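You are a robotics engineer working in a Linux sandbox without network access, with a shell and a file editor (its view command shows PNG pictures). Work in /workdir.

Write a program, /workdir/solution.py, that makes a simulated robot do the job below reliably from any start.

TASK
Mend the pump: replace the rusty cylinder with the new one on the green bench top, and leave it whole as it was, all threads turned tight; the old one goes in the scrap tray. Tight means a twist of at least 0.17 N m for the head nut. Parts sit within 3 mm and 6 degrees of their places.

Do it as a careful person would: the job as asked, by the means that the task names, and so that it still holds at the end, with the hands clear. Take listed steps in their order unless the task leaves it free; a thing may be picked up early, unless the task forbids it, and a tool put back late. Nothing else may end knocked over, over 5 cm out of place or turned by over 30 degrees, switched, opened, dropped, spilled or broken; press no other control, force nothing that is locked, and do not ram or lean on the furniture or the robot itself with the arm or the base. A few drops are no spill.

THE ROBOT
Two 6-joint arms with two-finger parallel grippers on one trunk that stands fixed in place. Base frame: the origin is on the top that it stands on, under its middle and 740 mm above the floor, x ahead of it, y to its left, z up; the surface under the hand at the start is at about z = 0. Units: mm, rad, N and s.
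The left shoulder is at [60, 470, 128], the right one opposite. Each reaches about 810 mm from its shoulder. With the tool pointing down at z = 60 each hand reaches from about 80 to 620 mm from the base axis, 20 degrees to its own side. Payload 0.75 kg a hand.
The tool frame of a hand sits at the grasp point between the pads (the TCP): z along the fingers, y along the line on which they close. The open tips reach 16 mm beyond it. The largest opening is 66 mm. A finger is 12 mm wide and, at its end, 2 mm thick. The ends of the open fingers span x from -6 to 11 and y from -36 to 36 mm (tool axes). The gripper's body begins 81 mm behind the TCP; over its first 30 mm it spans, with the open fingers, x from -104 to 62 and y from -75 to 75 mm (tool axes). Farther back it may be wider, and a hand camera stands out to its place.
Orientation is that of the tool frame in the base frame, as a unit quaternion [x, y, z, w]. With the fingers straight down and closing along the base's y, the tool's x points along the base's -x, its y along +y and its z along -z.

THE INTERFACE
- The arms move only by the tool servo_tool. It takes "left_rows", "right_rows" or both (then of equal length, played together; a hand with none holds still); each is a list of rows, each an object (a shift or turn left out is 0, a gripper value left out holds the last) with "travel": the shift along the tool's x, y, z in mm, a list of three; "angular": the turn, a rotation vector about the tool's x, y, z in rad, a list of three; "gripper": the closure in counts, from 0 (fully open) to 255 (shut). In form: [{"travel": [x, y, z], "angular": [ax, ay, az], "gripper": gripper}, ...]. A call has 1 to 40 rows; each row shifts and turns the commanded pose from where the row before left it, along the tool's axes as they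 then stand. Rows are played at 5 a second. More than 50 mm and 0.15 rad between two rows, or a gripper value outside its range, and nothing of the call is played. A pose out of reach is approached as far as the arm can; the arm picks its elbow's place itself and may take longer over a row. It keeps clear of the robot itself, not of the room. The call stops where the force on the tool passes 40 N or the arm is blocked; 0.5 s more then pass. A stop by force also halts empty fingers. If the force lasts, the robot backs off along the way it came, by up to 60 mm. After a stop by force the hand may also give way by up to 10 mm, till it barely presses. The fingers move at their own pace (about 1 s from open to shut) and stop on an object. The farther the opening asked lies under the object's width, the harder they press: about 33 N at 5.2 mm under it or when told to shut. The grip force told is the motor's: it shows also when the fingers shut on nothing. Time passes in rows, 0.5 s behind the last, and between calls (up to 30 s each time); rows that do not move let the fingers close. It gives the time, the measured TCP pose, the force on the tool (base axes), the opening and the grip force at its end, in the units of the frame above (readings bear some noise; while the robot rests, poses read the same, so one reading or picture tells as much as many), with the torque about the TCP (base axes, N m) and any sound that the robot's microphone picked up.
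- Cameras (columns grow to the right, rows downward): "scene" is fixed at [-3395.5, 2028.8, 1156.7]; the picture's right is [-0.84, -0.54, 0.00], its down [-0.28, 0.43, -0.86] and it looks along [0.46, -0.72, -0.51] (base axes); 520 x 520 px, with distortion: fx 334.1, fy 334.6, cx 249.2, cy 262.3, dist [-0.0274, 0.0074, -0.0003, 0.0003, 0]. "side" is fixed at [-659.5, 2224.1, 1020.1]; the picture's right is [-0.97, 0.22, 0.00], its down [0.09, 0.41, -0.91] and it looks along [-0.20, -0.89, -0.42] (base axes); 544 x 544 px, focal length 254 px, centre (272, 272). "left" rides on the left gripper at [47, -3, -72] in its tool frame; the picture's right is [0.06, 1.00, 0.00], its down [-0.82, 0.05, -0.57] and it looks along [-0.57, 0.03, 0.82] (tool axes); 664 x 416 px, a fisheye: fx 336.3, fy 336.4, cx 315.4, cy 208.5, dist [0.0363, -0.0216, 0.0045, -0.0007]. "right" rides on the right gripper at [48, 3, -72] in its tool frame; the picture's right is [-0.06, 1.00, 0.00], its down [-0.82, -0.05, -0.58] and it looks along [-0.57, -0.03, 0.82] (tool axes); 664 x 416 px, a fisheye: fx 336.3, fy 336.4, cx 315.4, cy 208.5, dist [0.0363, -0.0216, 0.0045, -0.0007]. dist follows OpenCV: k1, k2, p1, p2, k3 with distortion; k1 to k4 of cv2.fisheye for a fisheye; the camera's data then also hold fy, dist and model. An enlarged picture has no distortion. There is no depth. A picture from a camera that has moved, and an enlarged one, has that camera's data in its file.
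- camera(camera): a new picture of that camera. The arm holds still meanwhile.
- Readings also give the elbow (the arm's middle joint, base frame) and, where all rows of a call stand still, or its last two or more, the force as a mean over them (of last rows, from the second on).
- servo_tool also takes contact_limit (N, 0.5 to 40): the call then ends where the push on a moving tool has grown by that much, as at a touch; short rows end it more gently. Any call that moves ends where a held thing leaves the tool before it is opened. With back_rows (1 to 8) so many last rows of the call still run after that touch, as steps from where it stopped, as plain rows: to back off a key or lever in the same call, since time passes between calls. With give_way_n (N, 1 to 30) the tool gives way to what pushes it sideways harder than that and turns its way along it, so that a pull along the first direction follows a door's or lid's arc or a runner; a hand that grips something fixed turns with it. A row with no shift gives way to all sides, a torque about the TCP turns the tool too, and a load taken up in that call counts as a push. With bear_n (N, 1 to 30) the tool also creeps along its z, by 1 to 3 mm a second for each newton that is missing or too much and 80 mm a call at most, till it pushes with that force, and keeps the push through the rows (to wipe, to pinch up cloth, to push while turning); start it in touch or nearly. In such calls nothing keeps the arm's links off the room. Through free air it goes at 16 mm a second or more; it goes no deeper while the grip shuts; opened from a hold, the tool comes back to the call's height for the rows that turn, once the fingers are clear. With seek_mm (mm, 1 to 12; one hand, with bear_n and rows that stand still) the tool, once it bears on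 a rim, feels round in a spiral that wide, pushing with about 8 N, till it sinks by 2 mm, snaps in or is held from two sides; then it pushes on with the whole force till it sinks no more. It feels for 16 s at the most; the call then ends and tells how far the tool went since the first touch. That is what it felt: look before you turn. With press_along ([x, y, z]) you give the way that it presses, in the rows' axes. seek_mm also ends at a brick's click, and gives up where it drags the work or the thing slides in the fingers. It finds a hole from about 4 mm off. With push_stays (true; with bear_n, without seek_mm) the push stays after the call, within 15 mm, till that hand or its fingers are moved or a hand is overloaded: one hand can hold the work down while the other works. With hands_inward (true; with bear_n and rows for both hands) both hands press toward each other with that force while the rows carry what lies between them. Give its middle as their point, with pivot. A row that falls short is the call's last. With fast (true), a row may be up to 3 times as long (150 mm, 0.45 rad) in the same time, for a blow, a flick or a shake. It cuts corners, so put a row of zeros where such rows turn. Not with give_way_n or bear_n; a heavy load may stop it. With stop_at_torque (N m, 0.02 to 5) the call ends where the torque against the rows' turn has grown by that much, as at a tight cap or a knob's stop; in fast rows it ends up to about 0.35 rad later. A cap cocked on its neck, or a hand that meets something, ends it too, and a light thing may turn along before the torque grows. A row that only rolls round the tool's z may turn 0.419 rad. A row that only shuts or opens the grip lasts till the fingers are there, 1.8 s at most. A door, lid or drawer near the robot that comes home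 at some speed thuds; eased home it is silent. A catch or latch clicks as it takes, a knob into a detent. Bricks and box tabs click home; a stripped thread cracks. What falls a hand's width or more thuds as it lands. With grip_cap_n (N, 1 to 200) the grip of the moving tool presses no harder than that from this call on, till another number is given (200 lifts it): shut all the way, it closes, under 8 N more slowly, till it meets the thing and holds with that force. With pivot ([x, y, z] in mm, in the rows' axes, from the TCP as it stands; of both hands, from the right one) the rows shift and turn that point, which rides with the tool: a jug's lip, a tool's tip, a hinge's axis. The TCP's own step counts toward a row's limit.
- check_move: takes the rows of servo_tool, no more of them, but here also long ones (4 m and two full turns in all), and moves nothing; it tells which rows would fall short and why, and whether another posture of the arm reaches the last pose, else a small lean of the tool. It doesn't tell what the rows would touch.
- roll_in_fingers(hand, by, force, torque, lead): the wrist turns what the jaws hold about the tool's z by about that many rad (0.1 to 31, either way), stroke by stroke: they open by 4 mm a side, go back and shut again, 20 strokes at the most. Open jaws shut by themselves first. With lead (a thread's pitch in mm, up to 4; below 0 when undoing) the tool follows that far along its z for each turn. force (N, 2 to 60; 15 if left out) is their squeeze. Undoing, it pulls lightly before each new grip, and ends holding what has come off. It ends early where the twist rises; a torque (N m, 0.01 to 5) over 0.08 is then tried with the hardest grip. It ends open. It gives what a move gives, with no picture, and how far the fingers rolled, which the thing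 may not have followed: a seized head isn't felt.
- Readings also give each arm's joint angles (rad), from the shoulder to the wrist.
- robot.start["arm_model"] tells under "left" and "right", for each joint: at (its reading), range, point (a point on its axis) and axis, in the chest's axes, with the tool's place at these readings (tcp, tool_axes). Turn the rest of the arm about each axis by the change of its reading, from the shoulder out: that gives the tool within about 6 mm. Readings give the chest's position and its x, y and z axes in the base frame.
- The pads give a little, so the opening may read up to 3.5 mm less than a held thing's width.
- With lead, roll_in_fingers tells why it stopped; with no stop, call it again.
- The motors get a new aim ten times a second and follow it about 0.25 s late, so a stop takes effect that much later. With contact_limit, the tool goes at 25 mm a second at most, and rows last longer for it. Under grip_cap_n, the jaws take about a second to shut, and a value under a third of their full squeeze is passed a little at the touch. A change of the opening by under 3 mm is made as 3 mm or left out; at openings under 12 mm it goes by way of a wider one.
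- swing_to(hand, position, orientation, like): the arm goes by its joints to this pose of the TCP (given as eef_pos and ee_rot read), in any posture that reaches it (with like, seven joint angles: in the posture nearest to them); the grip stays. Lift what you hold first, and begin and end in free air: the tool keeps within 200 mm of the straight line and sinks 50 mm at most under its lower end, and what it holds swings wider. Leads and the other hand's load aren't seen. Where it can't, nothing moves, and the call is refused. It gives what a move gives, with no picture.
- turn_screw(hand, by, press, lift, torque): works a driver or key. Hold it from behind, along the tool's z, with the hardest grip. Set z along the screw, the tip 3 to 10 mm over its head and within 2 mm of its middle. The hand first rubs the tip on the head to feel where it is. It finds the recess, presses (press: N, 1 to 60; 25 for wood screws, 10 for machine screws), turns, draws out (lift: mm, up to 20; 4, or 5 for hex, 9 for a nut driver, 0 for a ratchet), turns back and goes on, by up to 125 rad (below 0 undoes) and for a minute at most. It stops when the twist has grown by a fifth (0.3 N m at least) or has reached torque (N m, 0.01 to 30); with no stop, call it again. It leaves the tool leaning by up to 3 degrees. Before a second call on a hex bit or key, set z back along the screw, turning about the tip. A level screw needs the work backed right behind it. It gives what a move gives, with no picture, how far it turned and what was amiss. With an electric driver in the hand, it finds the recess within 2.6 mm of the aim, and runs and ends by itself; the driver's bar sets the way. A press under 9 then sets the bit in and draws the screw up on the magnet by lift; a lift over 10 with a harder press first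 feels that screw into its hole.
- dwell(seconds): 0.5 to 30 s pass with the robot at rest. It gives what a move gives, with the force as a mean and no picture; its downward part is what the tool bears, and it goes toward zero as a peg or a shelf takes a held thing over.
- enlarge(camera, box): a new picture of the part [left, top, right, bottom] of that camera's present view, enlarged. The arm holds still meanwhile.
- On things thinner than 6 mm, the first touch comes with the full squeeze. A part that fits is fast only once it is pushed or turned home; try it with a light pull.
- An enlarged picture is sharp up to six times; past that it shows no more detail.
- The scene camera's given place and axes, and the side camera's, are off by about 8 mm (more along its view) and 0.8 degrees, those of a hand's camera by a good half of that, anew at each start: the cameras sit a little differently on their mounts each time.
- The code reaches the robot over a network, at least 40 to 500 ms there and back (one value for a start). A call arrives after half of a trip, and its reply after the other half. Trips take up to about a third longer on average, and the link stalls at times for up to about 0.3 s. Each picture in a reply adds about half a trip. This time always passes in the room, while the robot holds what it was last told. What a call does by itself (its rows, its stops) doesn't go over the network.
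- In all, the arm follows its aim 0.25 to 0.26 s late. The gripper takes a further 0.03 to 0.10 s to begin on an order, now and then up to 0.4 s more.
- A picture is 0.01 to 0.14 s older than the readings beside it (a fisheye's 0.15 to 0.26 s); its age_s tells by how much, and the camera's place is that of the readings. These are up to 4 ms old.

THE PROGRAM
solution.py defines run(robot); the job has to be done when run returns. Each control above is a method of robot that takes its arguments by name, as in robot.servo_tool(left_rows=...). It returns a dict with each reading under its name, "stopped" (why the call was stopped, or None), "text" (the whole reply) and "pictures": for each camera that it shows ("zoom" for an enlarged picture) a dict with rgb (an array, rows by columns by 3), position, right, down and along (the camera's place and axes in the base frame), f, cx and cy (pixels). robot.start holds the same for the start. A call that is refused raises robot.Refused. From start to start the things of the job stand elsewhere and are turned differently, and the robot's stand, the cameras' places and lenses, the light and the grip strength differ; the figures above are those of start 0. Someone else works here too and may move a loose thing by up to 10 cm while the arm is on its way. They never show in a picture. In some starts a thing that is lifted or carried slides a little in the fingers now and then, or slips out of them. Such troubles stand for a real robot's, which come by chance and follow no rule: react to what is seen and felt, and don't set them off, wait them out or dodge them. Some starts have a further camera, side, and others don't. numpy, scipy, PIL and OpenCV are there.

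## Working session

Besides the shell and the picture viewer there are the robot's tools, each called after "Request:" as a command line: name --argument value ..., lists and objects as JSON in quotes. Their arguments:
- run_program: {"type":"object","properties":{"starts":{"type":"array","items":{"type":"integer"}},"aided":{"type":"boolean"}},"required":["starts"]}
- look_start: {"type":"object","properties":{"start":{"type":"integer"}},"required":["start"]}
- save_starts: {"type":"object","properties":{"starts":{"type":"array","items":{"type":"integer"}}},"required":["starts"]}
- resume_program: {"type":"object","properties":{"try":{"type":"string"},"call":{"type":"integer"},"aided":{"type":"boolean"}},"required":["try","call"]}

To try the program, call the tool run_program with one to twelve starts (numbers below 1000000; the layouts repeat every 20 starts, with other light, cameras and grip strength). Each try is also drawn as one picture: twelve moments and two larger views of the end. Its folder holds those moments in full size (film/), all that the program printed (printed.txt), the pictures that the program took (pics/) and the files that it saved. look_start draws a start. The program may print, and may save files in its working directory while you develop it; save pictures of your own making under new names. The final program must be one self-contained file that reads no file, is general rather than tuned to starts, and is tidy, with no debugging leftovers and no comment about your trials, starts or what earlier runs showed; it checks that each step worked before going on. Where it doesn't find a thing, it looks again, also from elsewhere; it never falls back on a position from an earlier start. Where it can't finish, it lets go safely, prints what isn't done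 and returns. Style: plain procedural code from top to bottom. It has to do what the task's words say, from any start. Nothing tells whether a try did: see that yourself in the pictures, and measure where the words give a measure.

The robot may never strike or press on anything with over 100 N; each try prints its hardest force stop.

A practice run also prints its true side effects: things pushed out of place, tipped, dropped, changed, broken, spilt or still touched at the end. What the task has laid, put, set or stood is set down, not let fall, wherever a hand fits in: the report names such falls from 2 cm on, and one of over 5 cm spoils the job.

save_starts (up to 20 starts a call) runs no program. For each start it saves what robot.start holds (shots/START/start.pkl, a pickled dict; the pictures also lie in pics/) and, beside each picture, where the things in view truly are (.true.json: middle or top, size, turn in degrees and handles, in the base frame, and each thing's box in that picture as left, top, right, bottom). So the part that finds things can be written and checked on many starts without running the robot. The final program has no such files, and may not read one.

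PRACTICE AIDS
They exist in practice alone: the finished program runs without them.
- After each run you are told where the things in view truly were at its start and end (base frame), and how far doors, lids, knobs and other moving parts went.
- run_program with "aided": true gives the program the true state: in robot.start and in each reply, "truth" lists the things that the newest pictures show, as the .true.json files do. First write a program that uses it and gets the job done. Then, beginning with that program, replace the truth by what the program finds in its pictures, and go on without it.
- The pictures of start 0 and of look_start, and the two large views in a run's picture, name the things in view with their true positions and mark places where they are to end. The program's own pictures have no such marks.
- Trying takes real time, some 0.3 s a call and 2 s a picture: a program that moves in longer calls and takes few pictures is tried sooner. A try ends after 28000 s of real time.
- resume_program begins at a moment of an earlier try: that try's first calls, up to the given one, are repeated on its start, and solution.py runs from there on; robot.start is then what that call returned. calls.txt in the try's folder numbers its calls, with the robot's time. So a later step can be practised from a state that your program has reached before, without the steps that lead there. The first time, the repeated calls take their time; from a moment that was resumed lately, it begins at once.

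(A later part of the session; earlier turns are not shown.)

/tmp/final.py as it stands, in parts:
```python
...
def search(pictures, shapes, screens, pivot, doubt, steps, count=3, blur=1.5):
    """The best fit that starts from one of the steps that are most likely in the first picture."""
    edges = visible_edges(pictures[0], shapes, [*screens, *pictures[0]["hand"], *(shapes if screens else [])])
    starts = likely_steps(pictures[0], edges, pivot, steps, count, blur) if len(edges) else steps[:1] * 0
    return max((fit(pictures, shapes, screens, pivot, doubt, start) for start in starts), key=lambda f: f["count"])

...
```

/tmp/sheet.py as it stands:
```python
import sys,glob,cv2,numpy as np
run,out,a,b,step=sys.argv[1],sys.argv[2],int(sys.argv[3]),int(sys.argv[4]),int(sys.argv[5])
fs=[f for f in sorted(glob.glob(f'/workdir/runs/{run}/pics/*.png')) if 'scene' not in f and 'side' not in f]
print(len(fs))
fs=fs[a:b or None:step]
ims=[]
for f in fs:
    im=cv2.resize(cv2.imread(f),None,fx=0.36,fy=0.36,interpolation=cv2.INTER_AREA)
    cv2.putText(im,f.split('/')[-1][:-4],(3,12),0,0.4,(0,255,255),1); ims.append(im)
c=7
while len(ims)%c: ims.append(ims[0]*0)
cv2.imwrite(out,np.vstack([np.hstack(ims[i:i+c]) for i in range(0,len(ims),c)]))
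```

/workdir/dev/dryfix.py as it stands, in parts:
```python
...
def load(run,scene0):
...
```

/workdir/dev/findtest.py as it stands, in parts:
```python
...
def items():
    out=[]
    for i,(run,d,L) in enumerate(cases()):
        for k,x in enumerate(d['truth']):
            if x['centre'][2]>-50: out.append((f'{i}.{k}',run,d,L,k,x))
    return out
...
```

```bash
cd /workdir; python3 - <<'E'
import cv2,numpy as np,json
ids=[318,321,323,328,333,336,341,345,349]
ims=[]
import os
print(sorted(f for f in os.listdir('runs/059_start320/pics') if f.endswith('png') and '30'<f<'37'))
for i in ids:
    im=cv2.imread(f'runs/059_start320/pics/{i:03d}_left.png')
    if im is None: im=np.zeros((416,664,3),np.uint8)
    else: print(i,json.load(open(f'runs/059_start320/pics/{i:03d}_left.json'))['position'])
    im=cv2.resize(im,None,fx=0.8,fy=0.8); im=np.clip(im.astype(float)*1.5,0,255).astype(np.uint8)
    cv2.putText(im,str(i),(3,15),0,0.6,(0,255,255),2); ims.append(im)
cv2.imwrite('v/x.png',np.vstack([np.hstack(ims[i:i+3]) for i in range(0,9,3)]))
E
sed -n 262,304p runs/059_start320/calls.txt | tr '\n' ';'; cat src/y_dev.py; cat res.sh; cat dev/t213.py
```

```text
['301_left.png', '306_left.png', '309_left.png', '311_left.png', '318_left.png', '321_left.png', '323_left.png', '328_left.png', '333_left.png', '336_left.png', '341_left.png', '345_left.png', '349_left.png', '352_left.png', '356_left.png', '359_left.png', '360_left.png', '363_left.png', '367_left.png']
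318 [-22.2, 171.6, 118.5]
321 [128.3, 65.9, 297.5]
323 [128.6, 67.7, 285.7]
328 [129.3, 67.4, 276.7]
333 [127.9, 67.6, 301.9]
336 [127.4, 67.7, 275.9]
341 [127.2, 69.1, 265.1]
345 [126.1, 70.4, 278.8]
349 [294.3, 295.9, 352.5]
262 653.3 s servo_tool;263 656.2 s servo_tool;264 656.6 s camera;265 657.5 s check_move;266 661.2 s servo_tool;267 661.6 s camera;268 664.2 s servo_tool;269 664.6 s camera;270 667.3 s servo_tool;271 669.3 s servo_tool;272 670.8 s servo_tool;273 672.9 s servo_tool;274 675.5 s servo_tool;275 675.9 s camera;276 682.3 s servo_tool;277 684.1 s servo_tool;278 684.5 s camera;279 686.9 s servo_tool;280 687.3 s camera;281 689.3 s servo_tool;282 691.0 s servo_tool;283 692.9 s servo_tool;284 696.2 s servo_tool;285 696.6 s camera;286 700.8 s servo_tool;287 704.3 s servo_tool;288 707.6 s servo_tool;289 709.5 s servo_tool;290 709.9 s camera;291 713.0 s servo_tool;292 713.4 s camera;293 715.4 s servo_tool;294 717.1 s servo_tool;295 718.8 s servo_tool;296 721.5 s servo_tool;297 721.9 s camera;298 726.1 s servo_tool;299 728.2 s servo_tool;300 730.8 s servo_tool;301 731.2 s camera;302 735.3 s servo_tool;303 735.8 s check_move;304 742.3 s servo_tool;# ---------------------------------------------------------------- dev harness
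import pickle, time, copy, traceback
np.set_printoptions(suppress=True, precision=2, linewidth=200)
LOG = []
LAST = [None]
DEV = {"calls": 0, "pics": 0, "clock": 0, "fuse": None, "out": []}


def mm(step):
    return f"{np.round(step[:3], 1)} {np.degrees(step[3:]).round(1)}"


def say(*a):
    DEV["out"].append(f"[{DEV['calls']} p{DEV['pics']}] " + " ".join(str(x) for x in a))


def light(v):
    return {k: x for k, x in v.items() if k not in ("rider", "bare")}


def trace(kind, arm, picture, text, extra=()):
    if kind != "locate" or float(text.split()[0]) < 0.7 or DEV.get("loud"):
        say("  ", kind, arm["name"], text)
    LOG.append({"kind": kind, "hand": arm["name"], "pic": picture.get("id"), "call": DEV["calls"], "text": text,
                "eye": picture["eye"].copy(), "mount": arm["mount"], "opening": arm["opening"], "joints": arm["joints"],
                "cam": {k: v for k, v in picture.items() if k in ("f", "fy", "cx", "cy", "dist", "model")},
                "scene": {k: light(v) for k, v in arm["scene"].items() if v["state"] in ("fixed", "loose")},
                "held": [light(v) for v in picture["hand"]],
                "extra": [light(v) for v in extra], "truth": picture.get("truth")})


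class Spy:
    def __init__(self, robot):
        self.robot, self.start, self.Refused = robot, robot.start, robot.Refused

    def __getattr__(self, name):
        def call(**k):
            dropped = None
            for arm in DEV.get("arms", []):
                key = arm["name"] + "_rows"
                if name == "servo_tool" and key in k and arm["load"] and DEV["fuse"] is not None:
                    for i, row in enumerate(k[key]):
                        DEV["fuse"] -= norm(row.get("travel", [0, 0, 0]))
                        if DEV["fuse"] < 0:
                            k[key] = k[key][:i] + [{**row, "gripper": counts(arm["opening"] + 12)}] + k[key][i + 1:i + 3]
                            DEV["fuse"], dropped = None, key
                            break
            r = getattr(self.robot, name)(**k)
            DEV["calls"] += 1
            if dropped:
                r["stopped"] = "DEV DROP: the held thing left the tool"
            for c in r["pictures"].values():
                DEV["pics"] += 1
                c["id"] = DEV["pics"]
                c["truth"] = r.get("truth")
                LAST[0] = c
            DEV["clock"] = r.get("clock", DEV["clock"])
            odd = [l for l in r["text"].split("\n") if not l.startswith(("clock", "left_", "right_", "chest", "stops so far", "left joints", "right joints", "truth", "every row", "head pan"))]
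            if name not in ("camera", "enlarge") and (odd or r["stopped"]):
                say("  !", name, r["stopped"] or "", [o for o in odd if o != r["stopped"]])
            LOG.append({"kind": "call", "name": name, "call": DEV["calls"], "args": k,
                        "reply": {a: b for a, b in r.items() if a not in ("pictures", "text", "truth")}})
            return r
        return call


def dump(path, state):
    with open(path, "wb") as f:
        p = pickle.Pickler(f)
        p.persistent_id = lambda o: "ROBOT" if isinstance(o, Spy) else None
        p.dump((state, DEV.get("origin")))


def checkpoint(name, state):
    dump(f"ck_{name}.pkl", state)
    say("CHECKPOINT", name)


def restore(path, robot):
    with open(path, "rb") as f:
        p = pickle.Unpickler(f)
        p.persistent_load = lambda i: robot
        state, DEV["origin"] = p.load()
        for arm in state:
            arm.setdefault("stops", 0)
            arm.setdefault("bench", {}).setdefault("wall", 315)
            arm["bench"].setdefault("edge", -215)
            for v in arm.get("scene", {}).values():
                for k, x in (pump_body() if v["kind"] == "body" else globals()[v["kind"] + "_shape"](np.eye(4))).items():
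                    v.setdefault(k, x)
        return state


ALIAS = {"nut": ["head nut"], "gasket": ["head gasket", "head cover"], "cover": ["head cover"], "plate": ["valve plate", "outlet valve"],
         "valve": ["outlet valve"], "pipe": ["copper pipe"], "cylinder": ["cylinder", "rusty cylinder"], "tray": ["scrap tray"]}


def set_origin(arm):
    o = -arm["calibration"][:2]
    DEV["origin"] = np.array([round((o[0] - 25) / 50) * 50 + 25, round((o[1] - 30) / 50) * 50 + 30, 0])
    say("origin", DEV["origin"], o)


def true_things(picture, kind):
    t = picture.get("truth") or []
    if isinstance(t, dict):
        t = t.get("things", [])
    o = DEV.get("origin", np.zeros(3))
    t = [{**x, "centre": np.subtract(x["centre"], o)} for x in t if x["name"] in ALIAS[kind]]
    return [x for x in t if abs(x["centre"][1] + 95) > 2 or kind == "pipe" or x["centre"][2] < 120 or x["tilt"] > 3]


def truth(picture, shape):
    t = true_things(picture, shape["kind"])
    if t:
        say("   truth", "; ".join(f"{x['name']} {x['centre'].astype(int)} {x['yaw']:.0f}/{x['tilt']}" for x in t))


def slack(arm):
    return f"F {arm['reply'][arm['name'] + '_ft_force']} slack {((arm['aim'] - arm['joints']) * 1000).round().astype(int)} open {arm['opening']}"


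job = run
STEPS = (park_pipe, strip_head, scrap_cylinder, fit_cylinder, build_head, fit_nuts, fit_pipe)


def run(robot):
    try:
        main(Spy(robot))
    except BaseException as e:
        say(traceback.format_exc())
        print("EXC", repr(e)[:100])
    LOG.append({"kind": "end", "pics": DEV["pics"]})
    pickle.dump(LOG, open("log.pkl", "wb"))
    open("dev.txt", "w").write("\n".join(DEV["out"]) + "\n")
#!/bin/bash
# usage: res.sh RUN CHECKPOINT FIRST_STEP [LAST_STEP]
d=$(ls -d /workdir/runs/$1* | head -1)
cat > /workdir/dev/resume.py <<F
def main(robot):
    arms = DEV["arms"] = restore("$d/ck_$2.pkl", robot)
    names = [step.__name__ for step in STEPS]
    try:
        recover(arms)
    except Setback as s:
        say("SETBACK in recover", s)
        recover(arms)
    for step in STEPS[names.index("$3"):names.index("${4:-fit_pipe}") + 1]:
        persist(step, arms)
        checkpoint(step.__name__, arms)
    for arm in arms:
        stand_by(arm)
    print("done")
F
/workdir/build.sh dev/resume.py
def main(robot):
    global lift_off
    which, fuse = {"213": ("213", 45), "214": ("214", 120), "201": ("201", 290)}[WHICH]
    arms = DEV["arms"] = restore(f"/workdir/runs/054_start{which}/ck_fit_cylinder.pkl", robot)
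    DEV["arm"] = arms[0]
    for arm in arms:
        stand_by(arm)
    left = arms[0]
    scene = left["scene"]
    for side in (-1, 1):
        fresh = cover_shape(np.eye(4))
        scene["cover", side]["solids"] = fresh["solids"]
        scene["gasket", side]["solids"] = scene["gasket", side]["bare"]["solids"] + fresh["solids"]
    if which == "213":
        turn = Rotation.from_quat([-0.027, 0.938, 0.066, -0.338]).as_rotvec()
        hold = pose_of(np.array([285, 286, 60]) - (175, -70, 0), turn)
        say("wall", left["bench"]["wall"], "plain", backed(hold, 80)[:3, 3], "retreat", retreat(left, hold, 80)[:3, 3])
        travel(left, retreat(left, hold, 80), 25, 40)
        say("at", tool_pose(left)[:3, 3], slack(left), "next", retreat(left, tool_pose(left), 50)[:3, 3])
        withdraw(left)
        say("after", tool_pose(left)[:3, 3], slack(left), left["stops"])
    plain, once = lift_off, []
    def lift_off(arm):
        if arm["load"]["kind"] == "plate" and not once:
            once.append(1)
            DEV["fuse"] = fuse
        plain(arm)
    persist(build_head, arms)
    for arm in arms:
        stand_by(arm)
    print("done")
```

View /workdir/v/x.png

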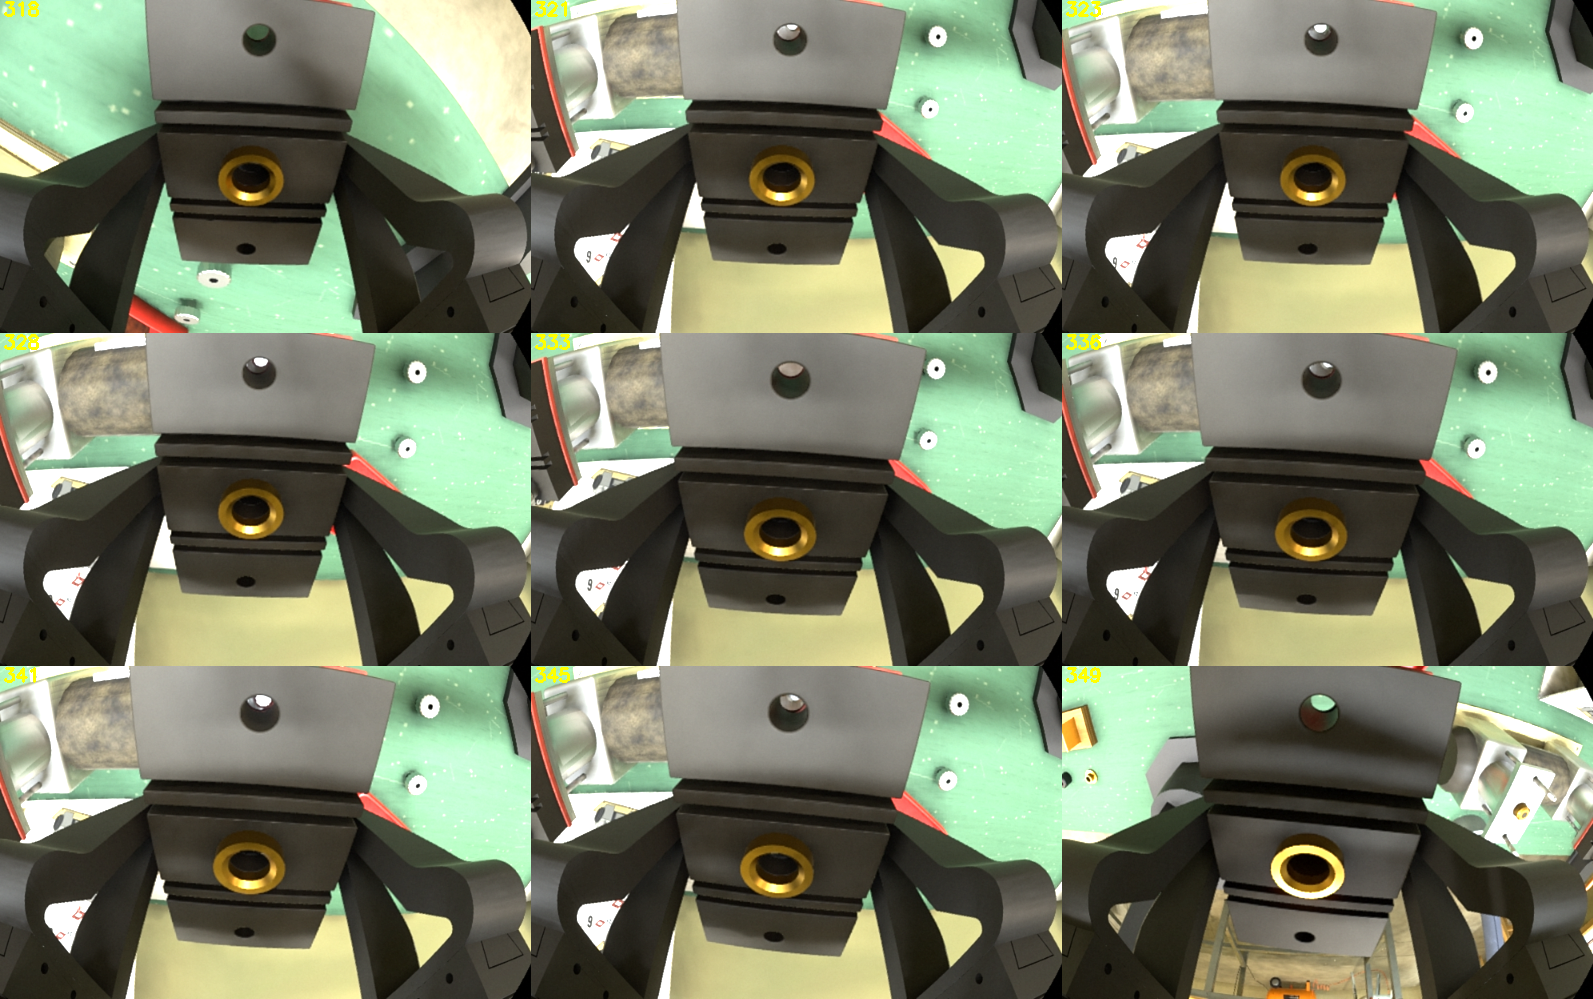

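```bash
cd /workdir; cp solution.py solution_clean_v2.py; cat > solution.py <<'E'
import numpy as np
def run(robot):
    s = robot.start
    print({k: v for k, v in s.items() if k.startswith("left") or k == "stopped"})
    p = robot.camera(camera="right")["pictures"]["right"]
    robot.camera(camera="left")
    d = np.array([200, 70, 180.]) - p["position"]
    v = np.array([d @ p["right"], d @ p["down"], d @ p["along"]])
    th = np.arctan2(np.hypot(*v[:2]), v[2]); uv = v[:2] / np.hypot(*v[:2]) * th * p["f"] + (p["cx"], p["cy"])
    print(uv)
    u, w = np.clip(uv, (70, 50), (590, 365))
    robot.enlarge(camera="right", box=[int(u - 70), int(w - 50), int(u + 70), int(w + 50)])
    print([ (t["name"], t["centre"], t["yaw"], t["tilt"]) for t in (s.get("truth") or [])] if not isinstance(s.get("truth"), dict) else s.get("truth"))
E
```

```text
(no output)
```

Request:
resume_program --try "059_start320" --call 287 --aided true

```text
start 320: the program crashed; ended at 706 s after 3 calls; force stops 0; side effects: pump gasket0 is still touched; picture: runs/060_start320/film.png
truly, at the start (base frame, mm): cylinder middle [357.0, 84.0, 25.0], turned -99.0 degrees; valve plate middle [175.0, 75.0, 154.0], turned -90.0 degrees; head gasket middle [175.0, 75.0, 160.0], turned -90.0 degrees; head cover middle [175.0, 75.0, 176.0], turned -90.0 degrees; cylinder middle [175.0, -115.0, 125.0], turned -90.0 degrees; valve plate middle [175.0, -115.0, 154.0], turned -90.0 degrees; head gasket middle [175.0, -115.0, 160.0], turned -90.0 degrees; head cover middle [175.0, -115.0, 175.0], turned -90.0 degrees; copper pipe middle [175.0, -20.0, 203.0], turned -90.0 degrees; head nut middle [136.0, 75.0, 194.0], turned -90.0 degrees; head nut middle [214.0, 75.0,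 194.0], turned -90.0 degrees; head nut middle [136.0, -115.0, 194.0], turned -90.0 degrees; head nut middle [214.0, -115.0, 194.0], turned -90.0 degrees; rusty cylinder middle [175.0, 75.0, 125.0], turned -90.0 degrees; pump scrap top [317.0, 217.0, 4.0], turned -122.0 degrees; leaflet middle [387.0, -242.0, 133.0], turned -88.0 degrees
truly, at the end (base frame, mm): cylinder middle [175.0, 75.0, 125.0], turned -54.0 degrees; valve plate middle [175.0, 75.0, 154.0], turned -90.0 degrees; head gasket middle [175.0, 74.0, 171.0], turned -90.0 degrees; head cover middle [175.0, 74.0, 187.0], turned -90.0 degrees; cylinder middle [175.0, -115.0, 125.0], turned -90.0 degrees; valve plate middle [175.0, -115.0, 154.0], turned -90.0 degrees; head gasket middle [175.0, -115.0, 160.0], turned -90.0 degrees; head cover middle [175.0, -115.0, 175.0], turned -90.0 degrees; copper pipe middle [175.0, -115.0, 189.0], turned -180.0 degrees; head nut middle [141.0, 245.0, 10.0], turned 93.0 degrees; head nut middle [231.0, 260.0, 10.0], turned -178.0 degrees; head nut middle [136.0, -115.0, 194.0], turned -90.0 degrees; head nut middle [214.0, -115.0, 194.0], turned -90.0 degrees; rusty cylinder middle [317.0, 216.0, 29.0], turned -90.0 degrees; pump scrap top [317.0, 217.0, 4.0], turned -122.0 degrees; scrap tray middle [317.0, 217.0, 13.0], turned -122.0 degrees
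{'stopped': None, 'left_eef_pos': [179.2, 66.8, 177.9], 'left_ee_rot': [0.025, 0.999, -0.019, 0.03], 'left_ft_force': [0.9, -0.7, 1.0], 'left_ft_torque': [0.24, 0.0, -0.02], 'left_grip_width': 57.2, 'left_finger_force': 30.9, 'left_joint angles': [1.306, 0.178, 0.0, 1.511, -0.047, 1.4, 1.262], 'left_elbow': [88.9, 361.9, 413.0], "left joints allow a turn about the tool's z of": [4.189, -1.745]}
[621.09716976 250.80796087]
Traceback (most recent call last):
  File "solution.py", line 13, in run
    print([ (t["name"], t["centre"], t["yaw"], t["tilt"]) for t in (s.get("truth") or [])] if not isinstance(s.get("truth"), dict) else s.get("truth"))
                        ~^^^^^^^^^^
KeyError: 'centre'
```

```bash
cd /workdir; ls runs/060_start320/pics | tail; python3 - <<'E'
import cv2,numpy as np,glob
fs=sorted(glob.glob('runs/060_start320/pics/*.png'))[-3:]
ims=[cv2.resize(cv2.imread(f),(664,416)) for f in fs]
cv2.imwrite('v/x.png',np.hstack(ims))
E
sed -i 's/^    print(\[ (t.*$//' solution.py
```

```text
332_right.json
332_right.png
333_left.json
333_left.png
334_zoom.json
334_zoom.png
```

View /workdir/v/x.png

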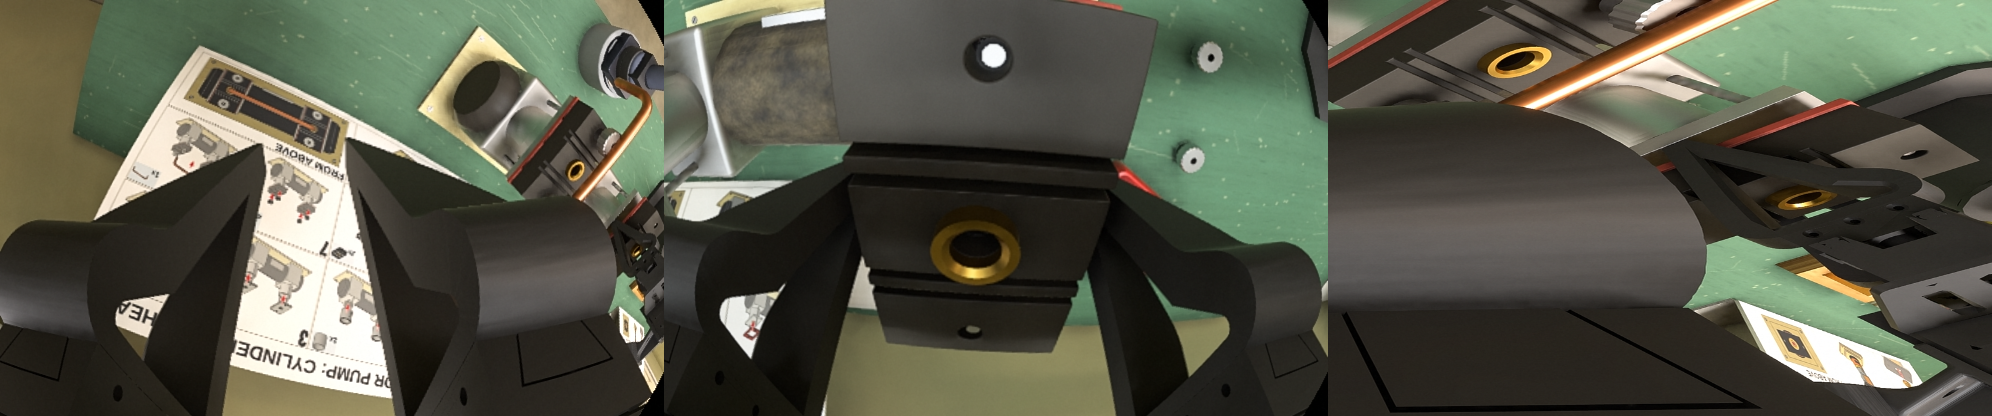

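Request:
resume_program --try "059_start320" --call 286

```text
start 320: the program ran to its end; ended at 703 s after 3 calls; force stops 0; side effects: pump gasket0 is still touched; picture: runs/061_start320/film.png
truly, at the start (base frame, mm): cylinder middle [357.0, 84.0, 25.0], turned -99.0 degrees; valve plate middle [175.0, 75.0, 154.0], turned -90.0 degrees; head gasket middle [175.0, 75.0, 160.0], turned -90.0 degrees; head cover middle [175.0, 75.0, 176.0], turned -90.0 degrees; cylinder middle [175.0, -115.0, 125.0], turned -90.0 degrees; valve plate middle [175.0, -115.0, 154.0], turned -90.0 degrees; head gasket middle [175.0, -115.0, 160.0], turned -90.0 degrees; head cover middle [175.0, -115.0, 175.0], turned -90.0 degrees; copper pipe middle [175.0, -20.0, 203.0], turned -90.0 degrees; head nut middle [136.0, 75.0, 194.0], turned -90.0 degrees; head nut middle [214.0, 75.0, 194.0], turned -90.0 degrees; head nut middle [136.0, -115.0, 194.0], turned -90.0 degrees; head nut middle [214.0, -115.0, 194.0], turned -90.0 degrees; rusty cylinder middle [175.0, 75.0, 125.0], turned -90.0 degrees; pump scrap top [317.0, 217.0, 4.0], turned -122.0 degrees; leaflet middle [387.0, -242.0, 133.0], turned -88.0 degrees
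truly, at the end (base frame, mm): cylinder middle [175.0, 75.0, 125.0], turned -54.0 degrees; valve plate middle [175.0, 75.0, 154.0], turned -90.0 degrees; outlet valve middle [175.0, 75.0, 161.0], turned -90.0 degrees; head gasket middle [176.0, 74.0, 187.0], turned -90.0 degrees; head cover middle [176.0, 75.0, 202.0], turned -90.0 degrees; cylinder middle [175.0, -115.0, 125.0], turned -90.0 degrees; valve plate middle [175.0, -115.0, 154.0], turned -90.0 degrees; head gasket middle [175.0, -115.0, 160.0], turned -90.0 degrees; head cover middle [175.0, -115.0, 175.0], turned -90.0 degrees; copper pipe middle [175.0, -115.0, 189.0], turned -180.0 degrees; head nut middle [141.0, 245.0, 10.0], turned 93.0 degrees; head nut middle [231.0, 260.0, 10.0], turned -178.0 degrees; head nut middle [136.0, -115.0, 194.0], turned -90.0 degrees; head nut middle [214.0, -115.0, 194.0], turned -90.0 degrees; rusty cylinder middle [317.0, 216.0, 29.0], turned -90.0 degrees; pump scrap top [317.0, 217.0, 4.0], turned -122.0 degrees
{'stopped': None, 'left_eef_pos': [179.9, 67.1, 194.9], 'left_ee_rot': [0.023, 0.999, -0.031, 0.035], 'left_ft_force': [1.0, -0.8, 20.4], 'left_ft_torque': [0.4, 0.22, -0.01], 'left_grip_width': 57.8, 'left_finger_force': 32.9, 'left_joint angles': [1.306, 0.155, 0.0, 1.489, -0.049, 1.419, 1.264], 'left_elbow': [87.9, 368.9, 415.0], "left joints allow a turn about the tool's z of": [4.189, -1.745]}
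[621.09716976 250.80796087]
```

```bash
cd /workdir; python3 - <<'E'
import glob,re
n=0
for f in sorted(glob.glob('runs/0[2-5]*/dev.txt')):
    L=open(f).read().split('\n'); kind=None; above=False
    for i,l in enumerate(L):
        m=re.search(r'grip \w+ [\d.]+ \d+ (\w+)',l)
        if m: kind=m.group(1)
        if ' above ' in l: above=True; k=0; n+= kind in('gasket','plate','cover')
        m=re.search(r'press \[\s*([-\d.]+)\s+([-\d.]+)\s+([-\d.]+)\s*\]',l)
        if m and above:
            k+=1
            if k>=2 and float(m.group(3))>7 and kind not in('pipe',): print(f,kind,l[:170])
        if 'spot' in l or 'close in' in l: above=False
print(n)
E
cat > solution.py <<'E'
def run(robot):
    s = robot.start
    print({k: v for k, v in s.items() if k.startswith("left") or k == "stopped"})
    robot.camera(camera="left")
E
```

```text
runs/025_start42/dev.txt plate [397 p94]    press [ 1.4 -0.3 25.6] [-3.5 -0.9 -0. ] F [2.7, -5.8, 26.7] slack [ 2 48 21  0 -7  3] open 55.5
runs/033_start50/dev.txt cover [517 p130]    press [ 0.7  0.5 20.6] [-2.9 -0.5  0. ] F [0.6, -2.0, 24.5] slack [  1  41  23   0 -14   2] open 55.8
runs/033_start50/dev.txt cover [518 p130]    press [ 0.7  0.3 19.5] [-3.5 -0.6 -0. ] F [-1.6, 2.5, 27.2] slack [  1  50  25   0 -12   1] open 55.8
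runs/037_start102/dev.txt plate [275 p66]    press [1.  0.3 8.7] [-1.4 -0.4 -0.1] F [0.2, -4.3, 3.7] slack [ 2 21  7  0 -3  3] open 54.1
runs/039_start111/dev.txt gasket [293 p71]    press [ 0.9 -0.1 21.9] [-2.9 -0.6  0. ] F [-0.7, 2.6, 12.8] slack [  1  40  22   2 -12   0] open 57.8
runs/039_start111/dev.txt gasket [294 p71]    press [ 0.6 -0.7 18.1] [-3.3 -0.6  0. ] F [0.2, -1.6, 21.1] slack [ 1 45 20  0 -7  0] open 57.8
runs/048_start133/dev.txt gasket [338 p83]    press [-0.2  1.  23.9] [-3.3 -1.   0. ] F [0.2, -2.6, 3.9] slack [ 0 51 11  1 -2  0] open 58.0
136
```

Request:
resume_program --try "059_start320" --call 298

```text
start 320: the program ran to its end; ended at 727 s after 1 calls; force stops 0; side effects: pump plate0 is still touched; pump gasket0 is still touched; picture: runs/062_start320/film.png
truly, at the start (base frame, mm): cylinder middle [357.0, 84.0, 25.0], turned -99.0 degrees; valve plate middle [175.0, 75.0, 154.0], turned -90.0 degrees; head gasket middle [175.0, 75.0, 160.0], turned -90.0 degrees; head cover middle [175.0, 75.0, 176.0], turned -90.0 degrees; cylinder middle [175.0, -115.0, 125.0], turned -90.0 degrees; valve plate middle [175.0, -115.0, 154.0], turned -90.0 degrees; head gasket middle [175.0, -115.0, 160.0], turned -90.0 degrees; head cover middle [175.0, -115.0, 175.0], turned -90.0 degrees; copper pipe middle [175.0, -20.0, 203.0], turned -90.0 degrees; head nut middle [136.0, 75.0, 194.0], turned -90.0 degrees; head nut middle [214.0, 75.0, 194.0], turned -90.0 degrees; head nut middle [136.0, -115.0, 194.0], turned -90.0 degrees; head nut middle [214.0, -115.0, 194.0], turned -90.0 degrees; rusty cylinder middle [175.0, 75.0, 125.0], turned -90.0 degrees; pump scrap top [317.0, 217.0, 4.0], turned -122.0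 degrees; leaflet middle [387.0, -242.0, 133.0], turned -88.0 degrees
truly, at the end (base frame, mm): cylinder middle [175.0, 75.0, 125.0], turned -54.0 degrees; valve plate middle [175.0, 75.0, 154.0], turned -90.0 degrees; head gasket middle [175.0, 74.0, 173.0], turned -90.0 degrees; head cover middle [175.0, 75.0, 188.0], turned -90.0 degrees; cylinder middle [175.0, -115.0, 125.0], turned -90.0 degrees; valve plate middle [175.0, -115.0, 154.0], turned -90.0 degrees; head gasket middle [175.0, -115.0, 160.0], turned -90.0 degrees; head cover middle [175.0, -115.0, 175.0], turned -90.0 degrees; copper pipe middle [175.0, -115.0, 189.0], turned -180.0 degrees; head nut middle [141.0, 245.0, 10.0], turned 93.0 degrees; head nut middle [231.0, 260.0, 10.0], turned -178.0 degrees; head nut middle [136.0, -115.0, 194.0], turned -90.0 degrees; head nut middle [214.0, -115.0, 194.0], turned -90.0 degrees; rusty cylinder middle [317.0, 216.0, 29.0], turned -90.0 degrees; pump scrap top [317.0, 217.0, 4.0], turned -122.0 degrees; scrap tray middle [317.0, 217.0, 13.0], turned -122.0 degrees
{'stopped': None, 'left_eef_pos': [178.8, 66.8, 177.3], 'left_ee_rot': [0.025, 0.998, -0.036, 0.039], 'left_ft_force': [0.8, 0.2, 14.7], 'left_ft_torque': [0.84, 0.23, 0.01], 'left_grip_width': 56.5, 'left_finger_force': 28.4, 'left_joint angles': [1.311, 0.154, 0.0, 1.55, -0.056, 1.347, 1.269], 'left_elbow': [86.9, 368.9, 415.0], "left joints allow a turn about the tool's z of": [4.189, -1.745]}
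```

```bash
cd /workdir; cat runs/059_start321/printed.txt; cat runs/059_start322/printed.txt; python3 /tmp/sheet.py 059_start321 v/x.png 0 0 2
```

```text
Setback: stopped in row 12 (left hand): the force on the tool passed its limit at 41 N (the readings are from after the stop); the commanded pose is now the measured one.
The pump is mended.
Setback: a pose is out of reach.
Setback: the nut is not where it was.
The pump is mended.
122
```

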